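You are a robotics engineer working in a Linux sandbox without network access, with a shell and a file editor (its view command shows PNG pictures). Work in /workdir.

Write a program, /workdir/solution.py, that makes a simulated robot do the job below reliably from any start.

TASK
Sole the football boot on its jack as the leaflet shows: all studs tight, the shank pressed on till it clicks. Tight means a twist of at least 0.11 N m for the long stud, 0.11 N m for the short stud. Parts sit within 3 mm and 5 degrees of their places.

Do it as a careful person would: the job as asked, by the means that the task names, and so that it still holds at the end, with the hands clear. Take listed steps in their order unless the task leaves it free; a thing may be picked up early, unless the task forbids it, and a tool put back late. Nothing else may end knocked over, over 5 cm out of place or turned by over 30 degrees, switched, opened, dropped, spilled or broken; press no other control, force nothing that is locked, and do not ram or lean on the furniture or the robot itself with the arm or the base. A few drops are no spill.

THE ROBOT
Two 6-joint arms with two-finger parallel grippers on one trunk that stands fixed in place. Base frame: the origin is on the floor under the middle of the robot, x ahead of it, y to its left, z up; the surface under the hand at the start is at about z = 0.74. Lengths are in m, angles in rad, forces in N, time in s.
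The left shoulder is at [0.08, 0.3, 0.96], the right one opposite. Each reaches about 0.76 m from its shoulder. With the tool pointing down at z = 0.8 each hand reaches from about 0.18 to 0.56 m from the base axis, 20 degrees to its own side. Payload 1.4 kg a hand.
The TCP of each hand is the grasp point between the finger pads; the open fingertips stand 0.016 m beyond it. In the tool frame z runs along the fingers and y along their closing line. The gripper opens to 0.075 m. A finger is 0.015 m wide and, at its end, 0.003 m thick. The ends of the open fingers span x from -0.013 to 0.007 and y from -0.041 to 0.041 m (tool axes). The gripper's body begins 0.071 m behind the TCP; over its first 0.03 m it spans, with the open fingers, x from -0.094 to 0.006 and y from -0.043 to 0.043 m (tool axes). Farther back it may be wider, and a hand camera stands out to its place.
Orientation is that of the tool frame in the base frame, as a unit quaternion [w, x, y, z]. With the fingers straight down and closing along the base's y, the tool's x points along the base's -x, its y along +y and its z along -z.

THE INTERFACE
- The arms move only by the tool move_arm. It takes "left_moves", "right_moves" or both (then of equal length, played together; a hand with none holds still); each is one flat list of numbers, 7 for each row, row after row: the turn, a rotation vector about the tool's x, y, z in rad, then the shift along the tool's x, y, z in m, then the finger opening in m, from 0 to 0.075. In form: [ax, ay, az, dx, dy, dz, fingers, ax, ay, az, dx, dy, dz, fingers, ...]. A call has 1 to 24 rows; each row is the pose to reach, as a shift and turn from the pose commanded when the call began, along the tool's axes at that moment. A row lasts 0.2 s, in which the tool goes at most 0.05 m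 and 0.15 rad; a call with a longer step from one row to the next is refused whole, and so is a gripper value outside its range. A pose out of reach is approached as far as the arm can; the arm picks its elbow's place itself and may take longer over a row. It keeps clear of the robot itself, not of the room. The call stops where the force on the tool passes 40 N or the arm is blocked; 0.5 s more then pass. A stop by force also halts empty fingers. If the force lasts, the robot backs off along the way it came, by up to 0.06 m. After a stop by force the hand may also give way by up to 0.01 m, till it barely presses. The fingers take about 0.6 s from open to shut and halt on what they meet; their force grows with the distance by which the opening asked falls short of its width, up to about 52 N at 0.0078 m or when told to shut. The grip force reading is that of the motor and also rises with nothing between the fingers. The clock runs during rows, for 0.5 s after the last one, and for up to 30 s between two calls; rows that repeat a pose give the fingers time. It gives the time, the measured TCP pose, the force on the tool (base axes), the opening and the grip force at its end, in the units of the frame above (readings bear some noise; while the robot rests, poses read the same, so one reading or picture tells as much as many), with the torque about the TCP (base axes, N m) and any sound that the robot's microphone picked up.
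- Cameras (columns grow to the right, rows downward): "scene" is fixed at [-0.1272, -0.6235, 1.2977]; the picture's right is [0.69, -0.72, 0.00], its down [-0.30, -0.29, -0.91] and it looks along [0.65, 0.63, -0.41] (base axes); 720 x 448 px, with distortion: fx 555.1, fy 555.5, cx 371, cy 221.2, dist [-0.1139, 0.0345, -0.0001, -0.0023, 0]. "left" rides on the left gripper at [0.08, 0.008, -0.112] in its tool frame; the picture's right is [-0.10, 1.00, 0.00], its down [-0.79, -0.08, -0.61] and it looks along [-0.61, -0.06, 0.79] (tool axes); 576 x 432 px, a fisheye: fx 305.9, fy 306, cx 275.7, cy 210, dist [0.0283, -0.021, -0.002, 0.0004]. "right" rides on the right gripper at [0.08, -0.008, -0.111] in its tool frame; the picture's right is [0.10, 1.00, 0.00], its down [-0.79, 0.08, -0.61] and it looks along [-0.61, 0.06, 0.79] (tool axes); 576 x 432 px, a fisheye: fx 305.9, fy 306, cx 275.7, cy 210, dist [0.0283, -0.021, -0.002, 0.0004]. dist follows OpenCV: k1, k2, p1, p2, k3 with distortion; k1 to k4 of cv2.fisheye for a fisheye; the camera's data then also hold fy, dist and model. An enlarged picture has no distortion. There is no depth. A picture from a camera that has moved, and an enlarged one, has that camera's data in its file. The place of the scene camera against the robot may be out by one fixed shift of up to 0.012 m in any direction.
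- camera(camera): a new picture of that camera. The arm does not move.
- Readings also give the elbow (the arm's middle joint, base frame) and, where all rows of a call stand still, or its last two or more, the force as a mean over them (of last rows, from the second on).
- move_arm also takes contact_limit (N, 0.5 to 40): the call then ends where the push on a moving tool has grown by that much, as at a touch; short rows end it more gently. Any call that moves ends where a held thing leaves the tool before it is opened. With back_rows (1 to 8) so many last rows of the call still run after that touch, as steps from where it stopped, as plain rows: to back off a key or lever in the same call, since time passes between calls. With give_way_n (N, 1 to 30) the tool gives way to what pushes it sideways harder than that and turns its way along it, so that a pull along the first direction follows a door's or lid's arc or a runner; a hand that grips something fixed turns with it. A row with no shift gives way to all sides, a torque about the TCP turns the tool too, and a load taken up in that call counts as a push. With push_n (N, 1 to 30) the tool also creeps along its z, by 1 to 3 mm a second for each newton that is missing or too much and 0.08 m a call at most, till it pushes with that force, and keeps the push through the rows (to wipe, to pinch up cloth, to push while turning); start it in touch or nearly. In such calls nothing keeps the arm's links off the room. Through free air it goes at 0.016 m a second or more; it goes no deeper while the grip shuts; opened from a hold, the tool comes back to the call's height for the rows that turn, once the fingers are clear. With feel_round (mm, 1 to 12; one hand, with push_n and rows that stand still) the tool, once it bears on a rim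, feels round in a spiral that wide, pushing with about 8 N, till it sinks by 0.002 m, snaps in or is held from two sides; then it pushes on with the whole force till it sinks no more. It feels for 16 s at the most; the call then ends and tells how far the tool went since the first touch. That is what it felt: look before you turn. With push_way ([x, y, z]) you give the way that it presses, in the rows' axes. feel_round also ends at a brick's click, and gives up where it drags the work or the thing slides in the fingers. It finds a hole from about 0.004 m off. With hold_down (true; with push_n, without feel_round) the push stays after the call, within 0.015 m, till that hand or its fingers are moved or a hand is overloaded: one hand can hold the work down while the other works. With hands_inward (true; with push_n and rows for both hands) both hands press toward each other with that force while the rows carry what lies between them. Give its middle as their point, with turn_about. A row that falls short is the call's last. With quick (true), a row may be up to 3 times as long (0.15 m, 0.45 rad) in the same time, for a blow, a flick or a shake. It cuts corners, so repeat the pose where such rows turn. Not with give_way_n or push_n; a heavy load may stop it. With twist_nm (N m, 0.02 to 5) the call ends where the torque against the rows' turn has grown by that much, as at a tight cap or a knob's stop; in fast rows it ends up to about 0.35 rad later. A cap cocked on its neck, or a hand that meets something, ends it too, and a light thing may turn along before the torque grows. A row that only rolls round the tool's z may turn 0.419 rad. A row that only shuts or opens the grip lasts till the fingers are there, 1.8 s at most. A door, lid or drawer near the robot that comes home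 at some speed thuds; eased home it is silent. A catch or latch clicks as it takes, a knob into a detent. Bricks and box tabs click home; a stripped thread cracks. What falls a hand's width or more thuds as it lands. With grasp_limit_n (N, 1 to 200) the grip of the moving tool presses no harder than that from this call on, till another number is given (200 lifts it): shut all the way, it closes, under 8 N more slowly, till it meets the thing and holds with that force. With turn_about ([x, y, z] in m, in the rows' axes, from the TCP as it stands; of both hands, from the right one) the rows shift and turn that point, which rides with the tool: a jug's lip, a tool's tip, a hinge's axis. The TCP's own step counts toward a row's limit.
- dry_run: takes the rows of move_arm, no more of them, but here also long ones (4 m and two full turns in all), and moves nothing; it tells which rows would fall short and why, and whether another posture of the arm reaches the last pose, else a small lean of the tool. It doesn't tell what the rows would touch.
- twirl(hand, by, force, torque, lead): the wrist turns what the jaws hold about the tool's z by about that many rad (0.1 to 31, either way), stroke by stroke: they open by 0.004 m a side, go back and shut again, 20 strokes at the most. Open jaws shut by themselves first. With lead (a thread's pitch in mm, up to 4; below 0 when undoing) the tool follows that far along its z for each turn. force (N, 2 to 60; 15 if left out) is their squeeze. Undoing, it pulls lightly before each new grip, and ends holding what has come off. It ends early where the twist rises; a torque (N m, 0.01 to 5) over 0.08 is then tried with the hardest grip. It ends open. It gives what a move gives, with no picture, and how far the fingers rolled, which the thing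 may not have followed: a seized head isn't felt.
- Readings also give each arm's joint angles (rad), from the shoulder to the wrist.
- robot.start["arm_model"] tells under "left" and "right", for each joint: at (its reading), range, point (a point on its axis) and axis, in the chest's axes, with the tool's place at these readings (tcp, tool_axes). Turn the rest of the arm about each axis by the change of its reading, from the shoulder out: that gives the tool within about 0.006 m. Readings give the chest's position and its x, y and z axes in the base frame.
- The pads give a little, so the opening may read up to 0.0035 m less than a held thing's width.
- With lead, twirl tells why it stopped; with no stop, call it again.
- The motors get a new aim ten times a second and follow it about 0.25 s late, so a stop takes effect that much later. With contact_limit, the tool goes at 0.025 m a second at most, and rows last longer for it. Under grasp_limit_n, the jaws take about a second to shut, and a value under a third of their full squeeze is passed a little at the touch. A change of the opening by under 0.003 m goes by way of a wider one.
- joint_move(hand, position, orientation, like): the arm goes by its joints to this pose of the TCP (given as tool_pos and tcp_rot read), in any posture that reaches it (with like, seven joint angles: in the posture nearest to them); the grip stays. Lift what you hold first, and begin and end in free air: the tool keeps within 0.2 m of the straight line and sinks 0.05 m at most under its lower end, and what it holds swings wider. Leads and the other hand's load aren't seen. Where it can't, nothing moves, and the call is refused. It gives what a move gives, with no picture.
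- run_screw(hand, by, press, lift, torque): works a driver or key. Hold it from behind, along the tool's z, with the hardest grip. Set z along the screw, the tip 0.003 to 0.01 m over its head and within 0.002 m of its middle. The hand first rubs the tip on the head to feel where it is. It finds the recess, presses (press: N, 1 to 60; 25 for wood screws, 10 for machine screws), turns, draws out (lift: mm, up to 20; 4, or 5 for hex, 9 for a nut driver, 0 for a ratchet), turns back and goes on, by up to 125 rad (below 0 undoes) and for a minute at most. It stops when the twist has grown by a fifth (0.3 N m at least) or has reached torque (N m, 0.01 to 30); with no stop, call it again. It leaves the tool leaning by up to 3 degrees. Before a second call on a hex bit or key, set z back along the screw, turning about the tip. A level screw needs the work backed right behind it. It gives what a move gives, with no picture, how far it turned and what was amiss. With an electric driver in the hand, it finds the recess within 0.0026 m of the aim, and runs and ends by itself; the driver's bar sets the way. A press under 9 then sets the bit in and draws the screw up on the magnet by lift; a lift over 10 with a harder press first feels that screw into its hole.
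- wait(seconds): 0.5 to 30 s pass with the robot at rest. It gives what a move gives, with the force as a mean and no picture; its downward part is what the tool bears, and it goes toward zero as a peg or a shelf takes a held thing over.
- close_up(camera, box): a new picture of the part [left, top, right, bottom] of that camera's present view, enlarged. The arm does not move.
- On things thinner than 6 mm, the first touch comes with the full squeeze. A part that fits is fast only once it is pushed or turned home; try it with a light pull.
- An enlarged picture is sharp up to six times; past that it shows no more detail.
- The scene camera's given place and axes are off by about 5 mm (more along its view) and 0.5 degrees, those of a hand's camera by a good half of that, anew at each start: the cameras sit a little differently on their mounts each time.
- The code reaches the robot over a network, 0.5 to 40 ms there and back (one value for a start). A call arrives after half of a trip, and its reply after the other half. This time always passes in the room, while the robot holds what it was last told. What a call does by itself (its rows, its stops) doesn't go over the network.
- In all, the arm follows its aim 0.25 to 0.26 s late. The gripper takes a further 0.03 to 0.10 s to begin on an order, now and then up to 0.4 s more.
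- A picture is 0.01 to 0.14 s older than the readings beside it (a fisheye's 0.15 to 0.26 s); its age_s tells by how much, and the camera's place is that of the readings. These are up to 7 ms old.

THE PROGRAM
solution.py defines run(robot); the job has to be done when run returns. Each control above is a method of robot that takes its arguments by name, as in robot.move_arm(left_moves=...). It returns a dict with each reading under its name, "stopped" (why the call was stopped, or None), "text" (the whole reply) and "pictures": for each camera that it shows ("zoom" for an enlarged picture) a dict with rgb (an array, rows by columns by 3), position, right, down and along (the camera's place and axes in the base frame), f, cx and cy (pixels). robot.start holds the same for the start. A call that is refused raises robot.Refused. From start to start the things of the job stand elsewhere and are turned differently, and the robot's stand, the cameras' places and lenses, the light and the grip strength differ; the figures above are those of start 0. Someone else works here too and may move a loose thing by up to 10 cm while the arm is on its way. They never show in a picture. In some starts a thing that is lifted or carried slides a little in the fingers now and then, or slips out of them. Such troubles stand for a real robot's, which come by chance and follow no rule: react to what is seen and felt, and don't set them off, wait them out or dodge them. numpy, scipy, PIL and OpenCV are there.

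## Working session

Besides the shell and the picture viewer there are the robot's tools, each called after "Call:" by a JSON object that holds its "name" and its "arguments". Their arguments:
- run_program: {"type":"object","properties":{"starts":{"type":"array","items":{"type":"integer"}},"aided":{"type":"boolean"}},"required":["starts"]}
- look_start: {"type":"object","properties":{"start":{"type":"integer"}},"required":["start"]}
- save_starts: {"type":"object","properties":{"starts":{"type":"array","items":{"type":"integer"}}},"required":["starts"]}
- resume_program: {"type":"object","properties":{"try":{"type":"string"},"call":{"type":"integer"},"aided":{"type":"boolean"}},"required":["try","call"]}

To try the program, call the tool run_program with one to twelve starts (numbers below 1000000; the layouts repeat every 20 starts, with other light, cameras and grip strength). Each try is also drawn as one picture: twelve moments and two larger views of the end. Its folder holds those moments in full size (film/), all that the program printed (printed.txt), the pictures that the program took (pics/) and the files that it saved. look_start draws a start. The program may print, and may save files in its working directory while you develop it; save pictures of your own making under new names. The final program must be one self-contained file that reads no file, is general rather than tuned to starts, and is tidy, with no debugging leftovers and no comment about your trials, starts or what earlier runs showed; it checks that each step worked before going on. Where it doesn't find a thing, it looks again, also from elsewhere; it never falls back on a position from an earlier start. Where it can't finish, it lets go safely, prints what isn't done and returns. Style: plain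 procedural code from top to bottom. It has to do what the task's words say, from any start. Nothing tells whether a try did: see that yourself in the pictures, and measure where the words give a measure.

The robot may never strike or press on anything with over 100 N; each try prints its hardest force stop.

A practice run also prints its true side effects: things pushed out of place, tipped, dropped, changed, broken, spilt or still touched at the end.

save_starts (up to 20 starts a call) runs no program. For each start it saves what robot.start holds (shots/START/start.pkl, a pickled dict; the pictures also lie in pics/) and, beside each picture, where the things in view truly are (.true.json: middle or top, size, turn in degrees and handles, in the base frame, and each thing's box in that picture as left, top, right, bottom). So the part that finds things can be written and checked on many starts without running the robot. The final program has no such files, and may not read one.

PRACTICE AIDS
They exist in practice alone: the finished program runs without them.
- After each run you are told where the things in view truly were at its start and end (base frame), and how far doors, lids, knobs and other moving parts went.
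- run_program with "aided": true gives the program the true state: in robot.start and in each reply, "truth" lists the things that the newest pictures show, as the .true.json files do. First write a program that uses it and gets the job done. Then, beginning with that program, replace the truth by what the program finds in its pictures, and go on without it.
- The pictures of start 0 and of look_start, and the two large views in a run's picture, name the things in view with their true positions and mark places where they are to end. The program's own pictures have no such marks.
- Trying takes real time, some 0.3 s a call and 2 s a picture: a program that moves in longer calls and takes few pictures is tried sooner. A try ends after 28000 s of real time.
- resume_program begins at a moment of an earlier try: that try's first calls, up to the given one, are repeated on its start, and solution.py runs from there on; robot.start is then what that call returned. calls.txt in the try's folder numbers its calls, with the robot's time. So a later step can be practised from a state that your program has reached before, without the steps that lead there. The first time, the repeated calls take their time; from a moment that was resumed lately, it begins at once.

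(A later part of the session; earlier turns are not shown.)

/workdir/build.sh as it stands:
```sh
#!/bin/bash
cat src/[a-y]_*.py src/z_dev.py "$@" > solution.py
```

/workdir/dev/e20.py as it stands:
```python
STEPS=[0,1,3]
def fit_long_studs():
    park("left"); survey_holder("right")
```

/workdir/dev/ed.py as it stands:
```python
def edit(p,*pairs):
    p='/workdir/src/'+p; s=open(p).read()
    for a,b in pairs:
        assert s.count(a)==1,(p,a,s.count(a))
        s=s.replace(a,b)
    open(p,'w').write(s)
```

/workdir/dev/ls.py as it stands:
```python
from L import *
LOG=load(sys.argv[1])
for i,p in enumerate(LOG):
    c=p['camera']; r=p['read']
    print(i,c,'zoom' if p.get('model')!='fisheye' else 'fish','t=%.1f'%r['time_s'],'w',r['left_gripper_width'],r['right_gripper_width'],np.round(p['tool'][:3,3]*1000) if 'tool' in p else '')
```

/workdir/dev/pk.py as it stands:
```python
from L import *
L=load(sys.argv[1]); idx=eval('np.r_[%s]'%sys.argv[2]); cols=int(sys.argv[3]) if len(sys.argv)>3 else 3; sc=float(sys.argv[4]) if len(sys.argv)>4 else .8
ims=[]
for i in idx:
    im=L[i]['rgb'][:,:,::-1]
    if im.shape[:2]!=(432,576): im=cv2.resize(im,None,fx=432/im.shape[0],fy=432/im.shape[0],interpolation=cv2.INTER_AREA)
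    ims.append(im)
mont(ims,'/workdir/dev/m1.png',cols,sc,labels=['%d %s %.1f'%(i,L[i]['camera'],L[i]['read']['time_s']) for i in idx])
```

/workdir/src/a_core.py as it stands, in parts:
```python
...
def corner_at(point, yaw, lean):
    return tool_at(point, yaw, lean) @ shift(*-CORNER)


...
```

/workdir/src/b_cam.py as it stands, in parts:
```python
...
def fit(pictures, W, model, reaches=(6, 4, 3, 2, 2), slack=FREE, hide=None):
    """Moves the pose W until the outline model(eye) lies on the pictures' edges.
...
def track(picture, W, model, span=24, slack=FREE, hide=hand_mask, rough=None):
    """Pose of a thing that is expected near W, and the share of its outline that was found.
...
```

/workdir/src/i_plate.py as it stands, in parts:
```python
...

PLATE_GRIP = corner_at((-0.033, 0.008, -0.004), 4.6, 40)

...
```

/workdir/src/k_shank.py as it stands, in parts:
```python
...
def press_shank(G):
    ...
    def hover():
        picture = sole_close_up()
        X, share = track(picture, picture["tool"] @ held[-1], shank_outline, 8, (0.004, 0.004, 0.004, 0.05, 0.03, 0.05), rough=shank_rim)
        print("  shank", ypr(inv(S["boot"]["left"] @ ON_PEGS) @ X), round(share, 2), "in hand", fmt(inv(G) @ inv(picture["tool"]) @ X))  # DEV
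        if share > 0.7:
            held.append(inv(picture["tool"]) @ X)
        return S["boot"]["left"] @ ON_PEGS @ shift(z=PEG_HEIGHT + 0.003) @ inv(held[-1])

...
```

```bash
cd /workdir/dev; cat > /tmp/e.py <<'EOF'
from ed import edit
edit('i_plate.py',("corner_at((-0.033, 0.008, -0.004), 4.6, 40)","corner_at((-0.033, 0.008, -0.004), 4.6, 48)"))
edit('k_shank.py',("""        X, share = track(picture, picture["tool"] @ held[-1], shank_outline, 8, (0.004, 0.004, 0.004, 0.05, 0.03, 0.05), rough=shank_rim)
""","""        expected, slack = picture["tool"] @ held[-1], (0.004, 0.004, 0.004, 0.05, 0.03, 0.05)
        X, share, _ = fit([picture], expected, shank_outline, (3, 2, 2), slack, hand_mask)
        if share < 0.9:
            X, share = max((X, share), track(picture, expected, shank_outline, 8, slack, rough=shank_rim), key=lambda f: f[1])
"""))
EOF
PYTHONPATH=. python /tmp/e.py; cd ..; ./build.sh dev/e20.py; grep -n "  shank" runs/031_start{20,30,38}/printed.txt runs/030_start23/printed.txt
```

```text
runs/031_start20/printed.txt:46:  shank [-0.9  0.3 41. ] yaw -0.1 tilt [-0.4 -0.2] 1.0 in hand [-0.1  0.3  1.8] [ 0.46 -0.16  0.36]
runs/031_start20/printed.txt:48:  shank [-3.7  2.  10.3] yaw -0.0 tilt [0.  1.1] 1.0 in hand [-0.1  0.4  1.7] [ 0.62 -0.22  0.23]
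runs/031_start20/printed.txt:50:  shank [ 0.2 -0.7  8.9] yaw 0.0 tilt [0. 0.] 1.0 in hand [-0.1  0.4  1.7] [ 0.49 -0.19  0.27]
runs/031_start20/printed.txt:52:  shank [-0.2  0.8  9.4] yaw -0.4 tilt [0.1 0.3] 1.0 in hand [-0.1  0.2  1.8] [ 0.44 -0.26  0.19]
runs/031_start30/printed.txt:44:  shank [-1.4 -0.8 42.1] yaw -1.0 tilt [0.1 0.7] 1.0 in hand [-0.1 -0.3  1.3] [ 0.47 -0.43 -0.62]
runs/031_start30/printed.txt:46:  shank [-3.9  2.6 13.1] yaw 0.4 tilt [0.9 1. ] 0.97 in hand [-0.2 -0.4  1.3] [ 0.36 -0.49 -0.66]
runs/031_start30/printed.txt:48:  shank [-1.4 -1.2 12.9] yaw 0.2 tilt [-0.   0.1] 1.0 in hand [-0.2 -0.5  1.4] [ 0.23 -0.5  -0.71]
runs/031_start30/printed.txt:50:  shank [ 0.4  0.9 14.2] yaw 0.1 tilt [-0.1  0.1] 0.89 in hand [-0.1 -0.5  1.4] [ 0.02 -0.39 -0.4 ]
runs/031_start30/printed.txt:52:  shank [-0.5 -1.5  8.2] yaw -0.1 tilt [-0.1  0. ] 0.97 in hand [-0.2 -0.6  1.4] [ 0.11 -0.57 -0.91]
runs/031_start30/printed.txt:54:  shank [-1.1  0.1 10. ] yaw 0.3 tilt [0.1 0.1] 0.99 in hand [-0.2 -0.5  1.4] [ 0.21 -0.45 -0.6 ]
runs/031_start38/printed.txt:39:  shank [-1.1 -2.2 36.6] yaw -0.8 tilt [-0.3  1.7] 0.99 in hand [-0.   0.2  0.3] [ 0.02 -0.17 -0.38]
runs/031_start38/printed.txt:41:  shank [-0.5  0.5  9. ] yaw -0.9 tilt [-0.  1.] 1.0 in hand [-0.   0.1  0.3] [-0.03 -0.34 -0.85]
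runs/031_start38/printed.txt:43:  shank [-0.8  0.3 12.6] yaw -0.2 tilt [-0.2 -0.4] 1.0 in hand [-0.1  0.2  0.3] [ 0.17 -0.44 -1.11]
runs/031_start38/printed.txt:45:  shank [ 1.2 -0.5 11.6] yaw 0.4 tilt [ 0.1 -0.1] 0.97 in hand [0.1 0.1 0.3] [ 0.25 -0.1  -0.41]
runs/031_start38/printed.txt:47:  shank [-0.6 -1.4  9.7] yaw 3.9 tilt [ 2.8 -1.9] 0.9 in hand [ 0.4 -0.8  1. ] [2.32 2.35 3.33]
runs/031_start38/printed.txt:49:  shank [-0.1  0.8 10.3] yaw -2.2 tilt [-1.6  1.7] 1.0 in hand [ 0.  -0.   0.4] [-0.06 -0.04 -0.2 ]
runs/031_start38/printed.txt:51:  shank [ 1.  -2.  11.2] yaw 4.1 tilt [ 2.6 -2.5] 0.81 in hand [ 0.4 -1.3  1.4] [3.16 3.15 4.42]
runs/031_start38/printed.txt:53:  shank [-0.3 -0.2 10.1] yaw -2.7 tilt [-2.   2.4] 1.0 in hand [ 0.2 -0.   0.4] [-0.01  0.27  0.46]
runs/031_start38/printed.txt:55:  shank [-0.4  0.  10. ] yaw -3.7 tilt [-2.5  2.4] 1.0 in hand [0.  0.1 0.3] [ 0.01 -0.21 -0.57]
runs/031_start38/printed.txt:57:  shank [-6.   3.1 14.3] yaw 0.7 tilt [ 0.7 -0.1] 1.0 in hand [ 0.  -0.   0.4] [ 0.01 -0.27 -0.67]
runs/031_start38/printed.txt:59:  shank [-1.3  1.  15.1] yaw -0.3 tilt [ 0.1 -0.1] 0.99 in hand [-0.1  0.1  0.3] [ 0.04 -0.26 -0.7 ]
runs/031_start38/printed.txt:61:  shank [ 0.4 -0.1 11. ] yaw 0.2 tilt [-0.1 -0.1] 0.96 in hand [-0.   0.1  0.3] [ 0.11 -0.2  -0.65]
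runs/030_start23/printed.txt:48:  shank [ 1.7  0.7 40.2] yaw -0.2 tilt [-0.1 -1.1] 0.97 in hand [-0.2 -0.1  1.5] [ 0.47  0.24 -0.07]
runs/030_start23/printed.txt:50:  shank [-0.1 -1.6  8. ] yaw -1.0 tilt [-0.3  1.1] 1.0 in hand [-0.2 -0.2  1.5] [ 0.48  0.07 -0.49]
runs/030_start23/printed.txt:52:  shank [ 0.   1.4 10.4] yaw 0.5 tilt [-0.1  0.2] 1.0 in hand [-0.1 -0.2  1.5] [ 0.45  0.22 -0.15]
runs/030_start23/printed.txt:54:  shank [ 0.1  0.9 10.4] yaw 0.0 tilt [-0.2  0.2] 1.0 in hand [-0.1 -0.2  1.5] [ 0.41  0.2  -0.17]
```

Call:
{"name": "run_program", "arguments": {"starts": [21,28,32,37]}}

```text
start 21: the program ran to its end; ended at 151 s after 112 calls; force stops 0; side effects: none; picture: runs/032_start21/film.png
truly, at the start (base frame, m): sole plate middle [0.463, 0.355, 0.761], turned 0.0 degrees; long stud middle [0.485, -0.196, 0.76], turned -88.0 degrees; long stud middle [0.537, -0.244, 0.76], turned -88.0 degrees; short stud middle [0.483, -0.146, 0.758], turned -88.0 degrees; short stud middle [0.487, -0.246, 0.758], turned -88.0 degrees; short stud middle [0.533, -0.144, 0.758], turned -88.0 degrees; short stud middle [0.535, -0.194, 0.758], turned -88.0 degrees; shank middle [0.63, -0.087, 0.744], turned -96.0 degrees; plate rest middle [0.46, 0.358, 0.747], turned 0.0 degrees; stud holder middle [0.51, -0.195, 0.747], turned -88.0 degrees; football boot middle [0.538, 0.087, 0.833], turned -90.0 degrees; leaflet middle [0.803, -0.137, 0.873], turned -82.0 degrees
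truly, at the end (base frame, m): sole plate middle [0.534, 0.088, 0.915], turned -90.0 degrees; long stud middle [0.485, -0.196, 0.76], turned -88.0 degrees; long stud middle [0.537, -0.244, 0.76], turned -88.0 degrees; short stud middle [0.483, -0.146, 0.758], turned -88.0 degrees; short stud middle [0.487, -0.246, 0.758], turned -88.0 degrees; short stud middle [0.533, -0.144, 0.758], turned -88.0 degrees; short stud middle [0.535, -0.194, 0.758], turned -88.0 degrees; shank middle [0.542, 0.118, 0.918], turned -90.0 degrees; plate rest middle [0.46, 0.358, 0.747], turned 0.0 degrees; stud holder middle [0.51, -0.195, 0.747], turned -88.0 degrees; football boot middle [0.538, 0.087, 0.833], turned -90.0 degrees
46]), ('silver', [0.482, -0.245]), ('red', [0.483, -0.195]), ('silver', [0.484, -0.145])]
== checkpoint donelongstuds call 51 t 64.3 real 124
 locate shank_outline [633.5 -90.8 747.9] yaw 81.0 tilt [0.3 0. ] 0.83 1.0 0.002962245611642695
 shank right [633.5 -90.8 747.9] yaw 81.0 tilt [0.3 0. ] [(0, -20, 42), (0, -30, 42), (0, -10, 48), (0, -40, 42)]
   miss [ -6.    0.7 -39.9  -7.4  20.4   6.8]
   miss [  1.2   1.6 -14.    1.2  -8.6   3.4]
   miss [-0.1 -1.4 -1.6 -2.4  4.   0.3]
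   miss [-0.7 -0.2 -0.9  2.4  1.6 -0.2]
  on closing [4.1 4.5 1.7] [  3.09  -0.63 -10.64] 0.0207
== checkpoint shankright call 64 t 80.5 real 155
 spot [380. 120. 748.] yaw 30.0 tilt [0. 0.] 1
 locate shank_outline [383.8 130.8 741.5] yaw 33.2 tilt [0.7 0.2] 0.87 1.0 0.0018506217083883592
 shank left [383.8 130.8 741.5] yaw 33.2 tilt [0.7 0.2] [(-90, 0, 30), (0, -20, 30), (0, -20, 35), (0, -20, 42)]
 locate shank_outline [334.5 153.3 745.9] yaw 37.1 tilt [0.  0.7] 0.91 0.97 0.0010481910625911642
 shank left [334.5 153.3 745.9] yaw 37.1 tilt [0.  0.7] [(-90, 0, 30), (0, -20, 30), (0, -30, 30), (0, -20, 35)]
   miss [  2.   -3.1 -34.2  28.7  58.   -5.8]
   miss [ 1.1 -1.5 -3.4 11.   9.9  4.7]
   miss [-0.5  0.3 -0.3  4.4 -2.   2.2]
  down [-0.1  0.4  1.1  4.5 -2.6 -0.4]
  on closing [-0.7 -1.   0.4] [-0.31  0.06 -0.19] 0.0687
== checkpoint shankleft call 90 t 121.0 real 219
  shank [ 0.7 -8.4 34.3] yaw 2.6 tilt [ 2.1 -0.9] 0.95 in hand [ 0.2 -0.6  1.9] [2.3  2.55 3.35]
   miss [  7.6   1.6 -23.7 -37.9  17.  -41.6]
  shank [-2.3  3.8  9.9] yaw -2.4 tilt [-1.9  2.3] 0.93 in hand [0.  0.4 1. ] [0.27 0.63 0.8 ]
   miss [ -4.2  -3.2   0.7  37.  -36.3  42.2]
  shank [ 1.3  0.3 17.4] yaw -0.7 tilt [-0.5  0.4] 0.93 in hand [0.  0.3 1.1] [-0.11  0.18  0.02]
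   miss [-1.   1.  -6.7  9.9 -5.7 13.2]
  shank [-0.5 -1.4  8.4] yaw -0.4 tilt [-0.   0.3] 0.93 in hand [-0.1  0.3  1.1] [ 0.14  0.06 -0.26]
   miss [ 1.1 -0.5  2.3  1.9 -4.3  7.4]
  shank [ 0.4 -0.1 11.8] yaw -0.5 tilt [-0.3 -0.2] 0.93 in hand [-0.1  0.5  1. ] [ 0.32 -0.08 -0.51]
   miss [ 0.1  0.3 -0.9  5.5  3.7  7.7]
== checkpoint pegs call 101 t 136.0 real 250
l t=140.1 err [-0.2  1.5  5.1] lag [  2   6  10 -14   0   2] F [-1.0, -0.2, 1.9] T [0.18, 0.12, -0.01] w 0.0687 59.0 heard: snap
  pressed 2 True
  pegs [np.float64(1.0), np.float64(1.0), np.float64(0.0), np.float64(0.0), np.float64(0.0)]
== checkpoint doneshank call 110 t 145.4 real 269
The plate lies on the boot, all studs are tight, and the shank has clicked on.
real time 275

start 28: the program ran to its end; ended at 154 s after 113 calls; force stops 0; side effects: none; picture: runs/032_start28/film.png
truly, at the start (base frame, m): sole plate middle [0.659, 0.344, 0.761], turned -14.0 degrees; long stud middle [0.449, -0.215, 0.76], turned -113.0 degrees; long stud middle [0.475, -0.28, 0.76], turned -113.0 degrees; short stud middle [0.468, -0.169, 0.758], turned -113.0 degrees; short stud middle [0.429, -0.261, 0.758], turned -113.0 degrees; short stud middle [0.514, -0.188, 0.758], turned -113.0 degrees; short stud middle [0.495, -0.234, 0.758], turned -113.0 degrees; shank middle [0.605, -0.177, 0.744], turned -88.0 degrees; stud holder middle [0.472, -0.225, 0.747], turned -113.0 degrees; football boot middle [0.538, 0.087, 0.833], turned -90.0 degrees; plate rest middle [0.656, 0.347, 0.747], turned -14.0 degrees; leaflet middle [0.763, -0.297, 0.873], turned -96.0 degrees
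truly, at the end (base frame, m): sole plate middle [0.537, 0.086, 0.909], turned -90.0 degrees; long stud middle [0.449, -0.215, 0.76], turned -113.0 degrees; long stud middle [0.475, -0.28, 0.76], turned -113.0 degrees; short stud middle [0.468, -0.169, 0.758], turned -113.0 degrees; short stud middle [0.429, -0.261, 0.758], turned -113.0 degrees; short stud middle [0.514, -0.188, 0.758], turned -113.0 degrees; short stud middle [0.495, -0.234, 0.758], turned -113.0 degrees; shank middle [0.545, 0.117, 0.913], turned -89.0 degrees; stud holder middle [0.472, -0.225, 0.747], turned -113.0 degrees; football boot middle [0.538, 0.087, 0.833], turned -90.0 degrees; plate rest middle [0.656, 0.347, 0.747], turned -14.0 degrees; leaflet middle [0.763, -0.297, 0.873], turned -96.0 degrees
== checkpoint shankright call 51 t 65.9 real 122
 spot [380. 120. 748.] yaw -75.0 tilt [0. 0.] 0.8595595042891986
 locate shank_outline [384.8 103.8 745.1] yaw 106.1 tilt [ 0.1 -0.8] 0.92 1.0 0.002370025863820956
 shank left [384.8 103.8 745.1] yaw 106.1 tilt [ 0.1 -0.8] [(-90, 0, 30), (180, 0, 30), (180, 0, 35), (180, 10, 30)]
   miss [  5.2  -3.2 -28.7 -12.3  16.4  16.2]
   miss [-0.7  5.9 -5.7  8.4  9.3 -9.2]
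   miss [-0.3 -0.1 -3.9  1.2 -1.4  3.3]
   miss [-0.9 -0.4 -1.4  5.2  8.  12.6]
  down [-0.2 -0.6  0.5  3.1  5.7 14. ]
  on closing [ 0.3 -0.2 -0.2] [-0.28  0.11 -0.05] 0.0688
== checkpoint shankleft call 73 t 101.5 real 178
  shank [ 1.3 -3.3 40.6] yaw -0.6 tilt [-0.4  0.6] 0.92 in hand [ 0.  -0.6  0.9] [ 0.09 -0.37 -0.09]
   miss [  2.9   1.5 -30.3   7.5 -10.6  10. ]
  shank [1.3 0.3 7.4] yaw -0.8 tilt [-0.2  0.6] 0.91 in hand [ 0.  -0.6  0.9] [ 0.1  -0.46 -0.28]
   miss [ -0.2   1.3   2.6   5.2 -10.3  11.9]
  shank [ 0.6 -0.7  8.6] yaw -0.2 tilt [0.1 0.2] 0.92 in hand [ 0.  -0.7  1. ] [ 0.01 -0.41 -0.2 ]
   miss [ 0.7  0.6  1.6 -0.2 -3.3  3.8]
  shank [-1.   0.4 11.6] yaw 0.1 tilt [0.2 0.1] 0.93 in hand [-0.  -0.6  0.9] [-0.06 -0.46 -0.31]
   miss [-0.2 -1.  -1.5 -1.9 -2.2 -1.4]
  shank [ 1.  -1.4  9.6] yaw -0.1 tilt [ 0.1 -0. ] 0.92 in hand [ 0.  -0.7  1. ] [-0.14 -0.43 -0.26]
   miss [ 1.4  1.1  0.5 -1.3  0.4  2.8]
  shank [-0.3  0.9 10.9] yaw 0.2 tilt [0.2 0. ] 0.93 in hand [-0.  -0.6  0.9] [-0.25 -0.37 -0.16]
   miss [-0.8 -0.  -0.7 -2.4  0.  -5.4]
== checkpoint pegs call 86 t 119.0 real 219
  pressed 7 False
  pegs [np.float64(0.0), np.float64(0.0), np.float64(0.0), np.float64(0.0), np.float64(0.0)]
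  shank [-2.5 -1.1 23.9] yaw 0.2 tilt [ 0.4 -0.9] 0.92 in hand [ 0.  -0.7  0.9] [-0.02 -0.35 -0.08]
   miss [  1.5  -2.3 -13.8  -6.4  14.9  -4.4]
  shank [-2.3  1.8 11.2] yaw 0.2 tilt [-0.4  0.8] 0.93 in hand [ 0.  -0.7  1. ] [-0.2  -0.32 -0.06]
   miss [ -1.5  -2.3  -1.    9.  -14.8  -5.1]
  shank [-0.5 -0.4  8.9] yaw -0.0 tilt [0.3 0.4] 0.93 in hand [ 0.  -0.7  1. ] [-0.21 -0.35 -0.07]
   miss [ 0.4 -0.3  1.  -1.8 -7.   0.6]
== checkpoint pegs call 102 t 138.9 real 266
l t=143.0 err [-1.4  1.8  5.3] lag [  4   8   9 -19   7   2] F [3.9, -1.6, 4.4] T [-0.2, 0.27, -0.05] w 0.0688 58.4 heard: snap
  pressed 2 True
  pegs [np.float64(1.0), np.float64(1.0), np.float64(0.0), np.float64(0.0), np.float64(0.0)]
== checkpoint doneshank call 111 t 148.3 real 287
The plate lies on the boot, all studs are tight, and the shank has clicked on.
real time 291

start 32: the program ran to its end; ended at 145 s after 109 calls; force stops 0; side effects: none; picture: runs/032_start32/film.png
truly, at the start (base frame, m): sole plate middle [0.645, 0.351, 0.761], turned -23.0 degrees; long stud middle [0.345, -0.089, 0.76], turned -98.0 degrees; long stud middle [0.388, -0.145, 0.76], turned -98.0 degrees; short stud middle [0.352, -0.04, 0.758], turned -98.0 degrees; short stud middle [0.339, -0.139, 0.758], turned -98.0 degrees; short stud middle [0.401, -0.046, 0.758], turned -98.0 degrees; short stud middle [0.395, -0.096, 0.758], turned -98.0 degrees; shank middle [0.567, -0.17, 0.744], turned -83.0 degrees; football boot middle [0.538, 0.087, 0.833], turned -90.0 degrees; stud holder middle [0.37, -0.093, 0.747], turned -98.0 degrees; plate rest middle [0.643, 0.355, 0.747], turned -23.0 degrees; leaflet middle [0.764, -0.298, 0.873], turned -90.0 degrees
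truly, at the end (base frame, m): sole plate middle [0.538, 0.087, 0.909], turned -90.0 degrees; long stud middle [0.345, -0.089, 0.76], turned -98.0 degrees; long stud middle [0.388, -0.145, 0.76], turned -98.0 degrees; short stud middle [0.352, -0.04, 0.758], turned -98.0 degrees; short stud middle [0.339, -0.139, 0.758], turned -98.0 degrees; short stud middle [0.401, -0.046, 0.758], turned -98.0 degrees; short stud middle [0.395, -0.096, 0.758], turned -98.0 degrees; shank middle [0.546, 0.117, 0.913], turned -90.0 degrees; football boot middle [0.538, 0.087, 0.833], turned -90.0 degrees; stud holder middle [0.37, -0.093, 0.747], turned -98.0 degrees; plate rest middle [0.643, 0.355, 0.747], turned -23.0 degrees; leaflet middle [0.764, -0.298, 0.873], turned -90.0 degrees
ne [ 577.  -165.   759.2] yaw 93.0 tilt [-2.9  0.3] 0.75 1.0 0.001221666074047827
 shank right [ 577.  -165.   759.2] yaw 93.0 tilt [-2.9  0.3] [(-90, 0, 30), (-90, 0, 35), (-90, 0, 42), (0, -40, 30)]
   miss [ -7.    0.6 -35.1  26.7 -23.4   6. ]
   miss [-2.   0.6 -2.1  4.5 15.1  6.1]
   miss [ 0.6 -0.7  1.2  5.6 -3.7  6.9]
  down [-0.7 -0.5 -0.3  2.9 -3.2  1.9]
  on closing [ 0.7 -0.2  0.4] [-0.34 -0.18  0.26] 0.0688
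== checkpoint shankright call 61 t 75.2 real 142
 spot [380. 120. 748.] yaw -75.0 tilt [0. 0.] 0.8602423890816311
 locate shank_outline [393.   78.2 766.2] yaw 106.8 tilt [-2.9  2.2] 0.74 0.99 0.002270087770371394
 shank left [393.   78.2 766.2] yaw 106.8 tilt [-2.9  2.2] [(-90, 0, 30), (180, 0, 30), (180, 0, 35), (180, 0, 42)]
   miss [ -6.6  -0.  -37.6 -24.8 -20.8  -2.2]
   miss [-5.3  2.8 -5.   0.8  6.6 -8.7]
   miss [-0.4  0.3 -4.6 -0.2 -0.8  3.9]
   miss [-0.2  0.   1.   4.9  3.3  4.7]
  down [-0.1 -0.3  1.5  3.3  0.5  4.4]
  on closing [ 0.1  0.1 -0. ] [-0.05  0.44 -0.59] 0.0686
== checkpoint shankleft call 83 t 109.9 real 197
  shank [ 3.4  6.3 46.6] yaw -0.6 tilt [-0.6 -0.7] 0.91 in hand [-0.2 -0.4  1.5] [ 0.2  -0.15 -0.28]
   miss [ -2.6   1.9 -36.8   8.4  13.1  12.5]
  shank [ 1.4  2.8 14.5] yaw 0.1 tilt [-0.1  0.9] 0.91 in hand [-0.2 -0.3  1.5] [-0.13 -0.12 -0.27]
   miss [ -2.5   1.2  -4.4   0.9 -15.8   1.2]
  shank [ 1.4 -0.7 10.8] yaw 1.1 tilt [ 0.6 -2.9] 0.89 in hand [-0.1 -1.4  2.5] [2.84 0.67 0.96]
   miss [  1.2   1.4  -0.2  -7.5  50.5 -22.1]
  shank [ 0.3  0.8 12.5] yaw -0.3 tilt [-0.2  1.3] 0.9 in hand [-0.  -0.4  1.6] [0.2  0.12 0.23]
   miss [ -0.6   0.   -2.7   1.3 -22.5   6.7]
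  shank [ 0.6 -0.   6.9] yaw -0.4 tilt [-0.1  0.9] 0.9 in hand [-0.1 -0.4  1.6] [ 0.07 -0.07 -0.1 ]
   miss [ -0.2   0.5   3.3   1.1 -16.4   7.8]
  shank [ 0.9  0.3 13.4] yaw 0.7 tilt [ 0.3 -1.8] 0.89 in hand [-0.1 -1.   2.1] [1.97 0.56 0.77]
   miss [  0.6   0.8  -3.4  -3.4  33.  -12.1]
  shank [-0.5  0.7 10.8] yaw -0.3 tilt [-0.5  1.1] 0.91 in hand [-0.1 -0.4  1.5] [0.21 0.02 0.14]
   miss [ -0.7  -0.8  -0.6   6.5 -18.1   4.8]
== checkpoint pegs call 98 t 130.0 real 241
l t=134.0 err [-0.6 -1.4  9.7] lag [ -4  13  13 -15  -4   1] F [1.3, -1.3, 5.5] T [0.25, 0.23, 0.12] w 0.0686 57.8 heard: snap
  pressed 2 True
  pegs [np.float64(1.0), np.float64(1.0), np.float64(0.0), np.float64(0.0), np.float64(0.0)]
== checkpoint doneshank call 107 t 139.4 real 265
The plate lies on the boot, all studs are tight, and the shank has clicked on.
real time 269

start 37: the program ran to its end; ended at 121 s after 91 calls; force stops 0; side effects: none; picture: runs/032_start37/film.png
truly, at the start (base frame, m): sole plate middle [0.444, 0.378, 0.761], turned 9.0 degrees; long stud middle [0.369, -0.096, 0.76], turned -96.0 degrees; long stud middle [0.414, -0.151, 0.76], turned -96.0 degrees; short stud middle [0.374, -0.046, 0.758], turned -96.0 degrees; short stud middle [0.364, -0.146, 0.758], turned -96.0 degrees; short stud middle [0.424, -0.052, 0.758], turned -96.0 degrees; short stud middle [0.419, -0.101, 0.758], turned -96.0 degrees; shank middle [0.497, -0.176, 0.744], turned -69.0 degrees; plate rest middle [0.441, 0.381, 0.747], turned 9.0 degrees; stud holder middle [0.394, -0.099, 0.747], turned -96.0 degrees; football boot middle [0.538, 0.087, 0.833], turned -90.0 degrees; leaflet middle [0.798, -0.185, 0.873], turned -106.0 degrees
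truly, at the end (base frame, m): sole plate middle [0.537, 0.087, 0.909], turned -90.0 degrees; long stud middle [0.369, -0.096, 0.76], turned -96.0 degrees; long stud middle [0.414, -0.151, 0.76], turned -96.0 degrees; short stud middle [0.374, -0.046, 0.758], turned -96.0 degrees; short stud middle [0.364, -0.146, 0.758], turned -96.0 degrees; short stud middle [0.424, -0.052, 0.758], turned -96.0 degrees; short stud middle [0.419, -0.101, 0.758], turned -96.0 degrees; shank middle [0.545, 0.117, 0.913], turned -90.0 degrees; plate rest middle [0.441, 0.381, 0.747], turned 9.0 degrees; football boot middle [0.538, 0.087, 0.833], turned -90.0 degrees; stud holder middle [0.394, -0.099, 0.747], turned -96.0 degrees
[1.1 0.4 0.5] [ 0.3  -0.21 -0.24] 0.93
 plate on boot [1.2 0.4 0.4] [ 0.09 -0.19 -0.24] 0.98
== checkpoint donesoleplate call 34 t 38.9 real 80
 locate holder_outline [406.6 -88.  756.9] yaw 82.4 tilt [-3.  -0.4] 0.75 0.99 0.0005441949631699577
 stock [('red', [0.425, -0.141]), ('silver', [0.431, -0.091]), ('silver', [0.438, -0.042]), ('silver', [0.375, -0.134]), ('red', [0.382, -0.085]), ('silver', [0.388, -0.035])]
== checkpoint donelongstuds call 37 t 45.0 real 88
 locate shank_outline [ 505.8 -169.1  753.5] yaw 109.8 tilt [-1.5  0.4] 0.9 0.93 0.0008490124702396308
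 shank right [ 505.8 -169.1  753.5] yaw 109.8 tilt [-1.5  0.4] [(-90, 0, 30), (-90, 0, 35), (-90, 0, 42), (-90, 0, 48)]
   miss [ -6.9  -1.4 -21.9  37.2 -42.6   7.3]
   miss [ -3.3   1.2 -11.8 -20.4  14.6  -2.7]
   miss [-0.5 -0.3  0.3  9.2  8.  10.9]
  down [-1.1 -0.3  0.8  9.2  8.  10.9]
  on closing [-0.2  0.4 -0.3] [-0.25  0.18 -0.54] 0.0689
== checkpoint shankright call 49 t 60.5 real 114
 spot [380. 120. 748.] yaw -75.0 tilt [0. 0.] 0.8588768059628024
 locate shank_outline [385.3  95.6 754.7] yaw 110.6 tilt [-0.4  1.1] 0.87 1.0 0.0022102066427937463
 shank left [385.3  95.6 754.7] yaw 110.6 tilt [-0.4  1.1] [(180, 0, 30), (180, 0, 35), (-90, 0, 30), (180, 0, 42)]
   miss [ -1.5   5.2 -40.9   3.1  32.5 -16.5]
 locate shank_outline [352.7 158.6 750.6] yaw 110.7 tilt [-0.6  0.6] 0.9 0.93 0.0013599950910394634
 shank left [352.7 158.6 750.6] yaw 110.7 tilt [-0.6  0.6] [(-90, 0, 30), (180, 0, 30), (180, 10, 30), (180, 0, 35)]
   miss [  3.7   4.1 -33.  -38.2  -2.7  -8.1]
   miss [-0.8  2.5 -3.1 -1.1  6.6 -2. ]
   miss [ 0.4  0.2 -0.5  0.2  6.4  2.8]
  down [0.1 0.  0.7 0.2 6.4 2.8]
  on closing [ 0.2 -0.6  0.3] [-0.36  0.1  -0.18] 0.0687
== checkpoint shankleft call 76 t 102.0 real 182
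  shank [ 2.1 -0.4 46.3] yaw -1.2 tilt [-0.5  0.4] 0.93 in hand [-0.1  1.1  1.2] [ 0.34 -0.26 -0.39]
   miss [  1.    0.1 -36.3   9.9  -5.1  22.2]
  shank [ 0.5 -0.3  9. ] yaw -0.3 tilt [0.2 1.1] 0.91 in hand [-0.1  0.7  1.3] [ 0.19 -0.47 -0.81]
   miss [ -0.1   0.7   0.8  -1.3 -19.8   5.7]
== checkpoint pegs call 81 t 107.8 real 198
l t=110.6 err [-0.5 -1.3  0.8] lag [ -2  -5  14 -14   2  -2] F [-1.1, 1.1, -0.5] T [-0.27, -0.06, -0.13] w 0.0687 54.9 heard: snap
  pressed 1 True
  pegs [np.float64(1.0), np.float64(1.0), np.float64(0.0), np.float64(0.0), np.float64(0.0)]
== checkpoint doneshank call 89 t 115.6 real 217
The plate lies on the boot, all studs are tight, and the shank has clicked on.
real time 222
```

```bash
cd /workdir; head -50 runs/032_start21/printed.txt; for s in 28 32 37; do echo == $s; sed -n '1,/donesoleplate/p' runs/032_start$s/printed.txt; done
```

```text
fingers left [ 3.5  0.7 -0.2] 0.9
fingers right [4.5 1.1 1.2] 1.0
== checkpoint seen call 11 t 9.8 real 24
 locate plate_outline [456.9 352.9 757.7] yaw 0.6 tilt [2.9 0.1] 0.55 1.0 0.0007002515107585023
   miss [  5.2   0.4 -50.7 -11.2   0.5  -5.4]
   miss [ -0.3   0.7 -13.7  -0.6   5.8   7.9]
   miss [ 2.7  0.3  2.7  1.3 -6.7  0.6]
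   miss [-1.2 -0.4 -1.1 -1.3  5.8  2.9]
  on closing [0.4 0.4 0.6] [ 0.05 -0.08 -0.01] 0.0569
== checkpoint plateheld call 24 t 26.7 real 51
 plate on boot [-8.3  5.7 42.6] [2.75 1.07 0.6 ] 0.93
   miss [ -6.9  -8.  -34.4 -19.8  48.   -8.9]
 plate on boot [ 5.8 -3.2  6.3] [-0.1  -0.2  -1.14] 0.93
   miss [ 2.5  6.   2.7  4.8 -1.7 19.6]
 plate on boot [ 0.5 -0.9  2. ] [-0.37  0.29 -0.12] 0.93
   miss [ 1.2  0.6  6.7 -4.7 -6.6  2.3]
 plate on boot [-3.1  0.2  7.9] [-0.24  0.53  0.23] 0.94
   miss [ 0.  -3.1  0.7 -9.5 -4.3 -3.4]
 plate on boot [ 0.1 -0.8 10.5] [-0.06  0.46  0.14] 0.94
   miss [ 0.8  0.2 -1.9 -8.2 -1.1 -1.9]
 plate on boot [0.5 0.1 1. ] [ 0.07 -0.2   0.14] 0.92
 plate on boot [0.5 0.1 0.9] [-0.06 -0.17  0.13] 0.97
== checkpoint donesoleplate call 40 t 48.2 real 99
 locate holder_outline [ 509.2 -199.7  752.9] yaw 89.1 tilt [ 0.9 -0.3] 0.75 1.0 0.00046425908062559687
 locate holder_outline [ 509.9 -197.2  753.7] yaw 89.3 tilt [ 0.6 -0.2] 0.68 1.0 0.0005296306744308825
 locate holder_outline [ 507.6 -199.2  751.6] yaw 89.4 tilt [ 1.  -0.3] 0.78 1.0 0.0005885916917763989
 locate holder_outline [ 509.  -201.6  752. ] yaw 89.5 tilt [ 1.1 -0.4] 0.58 0.97 0.0007626518510925965
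 locate holder_outline [ 508.1 -195.2  754.1] yaw 89.1 tilt [ 0.7 -0.1] 0.73 1.0 0.0004029654155617188
 stock [('red', [0.532, -0.246]), ('silver', [0.533, -0.196]), ('silver', [0.534, -0.146]), ('silver', [0.482, -0.245]), ('red', [0.483, -0.195]), ('silver', [0.484, -0.145])]
== checkpoint donelongstuds call 51 t 64.3 real 124
 locate shank_outline [633.5 -90.8 747.9] yaw 81.0 tilt [0.3 0. ] 0.83 1.0 0.002962245611642695
 shank right [633.5 -90.8 747.9] yaw 81.0 tilt [0.3 0. ] [(0, -20, 42), (0, -30, 42), (0, -10, 48), (0, -40, 42)]
   miss [ -6.    0.7 -39.9  -7.4  20.4   6.8]
   miss [  1.2   1.6 -14.    1.2  -8.6   3.4]
   miss [-0.1 -1.4 -1.6 -2.4  4.   0.3]
   miss [-0.7 -0.2 -0.9  2.4  1.6 -0.2]
  on closing [4.1 4.5 1.7] [  3.09  -0.63 -10.64] 0.0207
== checkpoint shankright call 64 t 80.5 real 155
 spot [380. 120. 748.] yaw 30.0 tilt [0. 0.] 1
 locate shank_outline [383.8 130.8 741.5] yaw 33.2 tilt [0.7 0.2] 0.87 1.0 0.0018506217083883592
 shank left [383.8 130.8 741.5] yaw 33.2 tilt [0.7 0.2] [(-90, 0, 30), (0, -20, 30), (0, -20, 35), (0, -20, 42)]
 locate shank_outline [334.5 153.3 745.9] yaw 37.1 tilt [0.  0.7] 0.91 0.97 0.0010481910625911642
 shank left [334.5 153.3 745.9] yaw 37.1 tilt [0.  0.7] [(-90, 0, 30), (0, -20, 30), (0, -30, 30), (0, -20, 35)]
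   miss [  2.   -3.1 -34.2  28.7  58.   -5.8]
   miss [ 1.1 -1.5 -3.4 11.   9.9  4.7]
   miss [-0.5  0.3 -0.3  4.4 -2.   2.2]
  down [-0.1  0.4  1.1  4.5 -2.6 -0.4]
  on closing [-0.7 -1.   0.4] [-0.31  0.06 -0.19] 0.0687
== checkpoint shankleft call 90 t 121.0 real 219
  shank [ 0.7 -8.4 34.3] yaw 2.6 tilt [ 2.1 -0.9] 0.95 in hand [ 0.2 -0.6  1.9] [2.3  2.55 3.35]
== 28
fingers left [-1.1 -0.4  3.6] 0.9166666666666666
fingers right [ 1.1 -2.3 -0.7] 0.8666666666666667
== checkpoint seen call 11 t 9.9 real 23
 locate plate_outline [656.9 346.  753.1] yaw -13.1 tilt [1.3 0.1] 0.74 0.88 0.0008333816943822361
   miss [  4.1  -4.2 -42.6 -10.9  -1.6 -19.2]
   miss [ -1.2   2.1 -12.   -6.8   7.8  21. ]
   miss [-0.4  0.7  1.  -2.4 -1.6 -2.1]
  on closing [ 0.8 -0.3  1.1] [0.44 0.09 0.13] 0.0572
== checkpoint plateheld call 22 t 24.7 real 48
 plate on boot [-7.   7.9 47. ] [1.71 0.95 0.28] 0.92
   miss [ -8.5  -6.7 -38.7 -17.2  29.7  -4.2]
 plate on boot [-0.8  1.3  7.2] [-0.04 -0.07 -0.16] 0.94
   miss [-1.4 -0.8  1.9  1.3 -0.6  2.7]
 plate on boot [-0.3 -0.5  8.3] [-0.05  0.01 -0.09] 0.94
   miss [ 0.5 -0.3  0.7 -0.2 -1.   1.6]
 plate on boot [ 1.1 -0.8  1.4] [ 0.3  -0.3  -0.04] 0.93
 plate on boot [ 1.2 -0.8  1.2] [-0.1  -0.24 -0.04] 0.94
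== checkpoint donesoleplate call 34 t 40.3 real 82
== 32
fingers left [ 0.6 -0.2 -0.1] 0.8833333333333333
fingers right [-1.7 -2.8  1.9] 1.0
== checkpoint seen call 17 t 15.3 real 34
 locate plate_outline [660.1 357.1 777.9] yaw -22.2 tilt [-1.3 -1.2] 0.67 0.44 0.0010706798109056668
   miss [-10.6   4.8 -43.5  28.  -17.9   2.2]
   miss [ -7.3  -0.9 -13.5  -8.8  10.1   5.3]
   miss [ -0.7  -0.5 -11.4   0.6   1.4  -0.5]
   miss [-1.  -1.  -0.5  3.6  4.3 -0.9]
  on closing [0.5 1.4 1.5] [ 0.18 -0.03  0.04] 0.0569
== checkpoint plateheld call 30 t 32.7 real 64
 plate on boot [-0.9 12.9 53.2] [ 0.34  0.68 -0.02] 0.92
   miss [ -7.4  -1.8 -45.9 -11.7   6.2  -1.2]
 plate on boot [1.1 6.4 6.9] [-0.34 -0.07  0.09] 0.94
   miss [-6.6  1.3  1.4  1.3 -6.  -1.3]
 plate on boot [ 0.5 -0.  12.7] [ 0.42 -0.1  -0.25] 0.94
   miss [ 0.4  0.4 -3.7  1.3  7.4  4.3]
 plate on boot [ 0.6  0.8 11.4] [ 0.15 -0.16 -0.06] 0.94
   miss [-0.5  0.5 -2.4  2.7  2.5  1.3]
 plate on boot [-0.2  0.1  8.8] [-0.08  0.17  0.09] 0.94
   miss [-0.1 -0.2  0.1 -2.7 -1.5 -1.9]
 plate on boot [1.1 1.  0.5] [ 0.18 -0.19 -0.04] 0.94
 plate on boot [1.1 0.9 0.5] [ 0.04 -0.15 -0.04] 0.97
== checkpoint donesoleplate call 46 t 53.6 real 109
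== 37
fingers left [ 0.1 -2.1 -2.2] 0.8666666666666667
fingers right [-0.6 -1.7  0.9] 1.0
== checkpoint seen call 11 t 9.6 real 23
 locate plate_outline [449.6 376.9 760.8] yaw 11.9 tilt [-1.8  0.8] 0.6 1.0 0.0006803880550431522
   miss [ -4.6   4.4 -36.4 -16.1  -6.6 -12.8]
   miss [ -0.7  -1.4 -12.7   8.1   5.9 -13.7]
   miss [-1.4  0.7  0.4 -0.2 -2.2 -3.2]
  on closing [ 0.6 -0.7 -0.2] [-0.14  0.06  0.42] 0.0571
== checkpoint plateheld call 22 t 23.0 real 46
 plate on boot [-4.3 11.1 45. ] [2.49 0.66 0.4 ] 0.91
   miss [-10.6  -5.9 -36.5 -12.9  42.9  -8.4]
 plate on boot [ 1.  -0.6  6.7] [ 0.01  0.24 -0.38] 0.94
   miss [ 0.3  1.2  2.1 -4.2  0.2  6.7]
 plate on boot [ 0.2  0.1 10.1] [ 0.33  0.28 -0.31] 0.94
   miss [-0.3  0.3 -1.3 -4.9  5.7  5.2]
 plate on boot [1.1 0.4 0.5] [ 0.3  -0.21 -0.24] 0.93
 plate on boot [1.2 0.4 0.4] [ 0.09 -0.19 -0.24] 0.98
== checkpoint donesoleplate call 34 t 38.9 real 80
```

View /workdir/runs/032_start21/film.png

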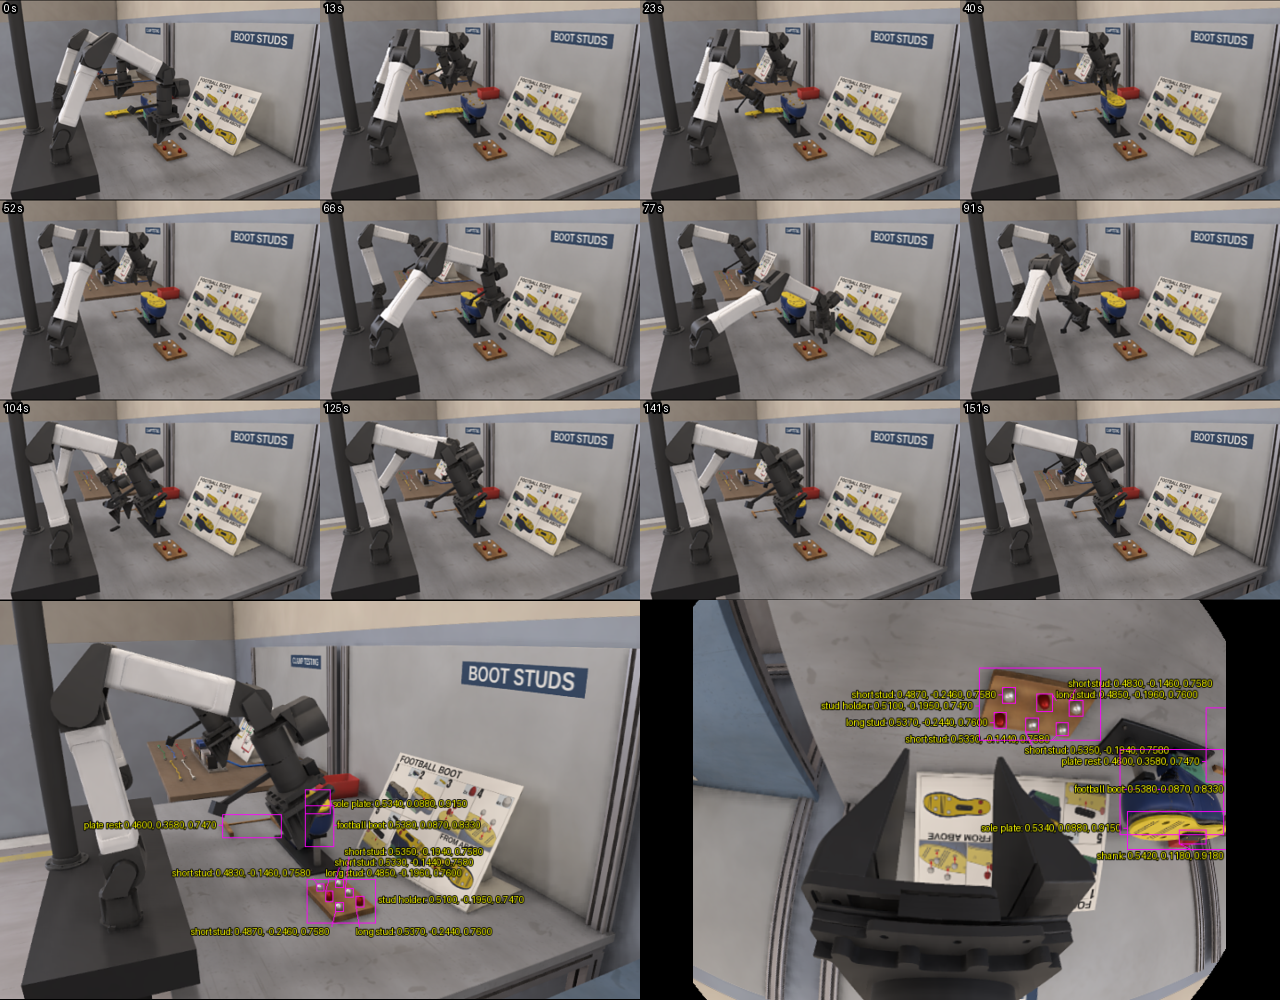

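```bash
cd /workdir/dev; python ls.py 032_start21 | tail -22; tail -22 ../runs/032_start21/calls.txt | cut -c1-200
```

```text
23 right fish t=64.3 w 0.0748 0.0752 [ 487. -165.  900.]
24 right fish t=65.9 w 0.0748 0.0752 [ 518. -164.  895.]
25 right fish t=69.4 w 0.0748 0.0752 [628. -95. 801.]
26 right fish t=72.0 w 0.0748 0.0752 [622. -95. 774.]
27 right fish t=74.6 w 0.0748 0.0752 [623. -93. 761.]
28 right fish t=77.4 w 0.0748 0.0752 [624. -93. 761.]
29 right fish t=78.8 w 0.0748 0.0207 [625. -94. 759.]
30 left fish t=101.0 w 0.0748 0.0456 [332. 149. 892.]
31 left fish t=104.1 w 0.0748 0.0456 [382. 133. 795.]
32 left fish t=107.4 w 0.0748 0.0456 [336. 156. 881.]
33 left fish t=110.5 w 0.0748 0.0456 [333. 157. 798.]
34 left fish t=113.1 w 0.0748 0.0456 [335. 153. 768.]
35 left fish t=115.9 w 0.0748 0.0456 [336. 152. 765.]
36 left fish t=119.4 w 0.0687 0.0456 [336. 153. 753.]
37 left fish t=124.8 w 0.0687 0.0456 [537. 122. 956.]
38 left zoom t=124.8 w 0.0687 0.0456 [537. 122. 956.]
39 left zoom t=127.5 w 0.0687 0.0456 [548. 122. 933.]
40 left zoom t=130.4 w 0.0687 0.0456 [544. 119. 940.]
41 left zoom t=133.2 w 0.0687 0.0456 [542. 120. 931.]
42 left zoom t=136.0 w 0.0687 0.0456 [543. 119. 935.]
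43 left fish t=145.4 w 0.075 0.0456 [544. 120. 957.]
44 left zoom t=145.4 w 0.075 0.0456 [544. 120. 957.]
91 124.8 s move_arm
92 124.8 s camera
93 124.9 s close_up
94 127.5 s move_arm
95 127.6 s close_up
96 130.4 s move_arm
97 130.4 s close_up
98 133.2 s move_arm
99 133.2 s close_up
100 136.0 s move_arm
101 136.0 s close_up
102 137.4 s move_arm
103 138.8 s move_arm
104 140.1 s move_arm
105 141.4 s move_arm
106 142.8 s move_arm
107 143.7 s move_arm
108 145.4 s move_arm
109 145.4 s camera
110 145.6 s close_up
111 149.2 s move_arm
112 151.3 s move_arm
```

```bash
cd /workdir/dev; python pk.py 032_start21 38,42,43,44 2 1.0
```

```text
(no output)
```

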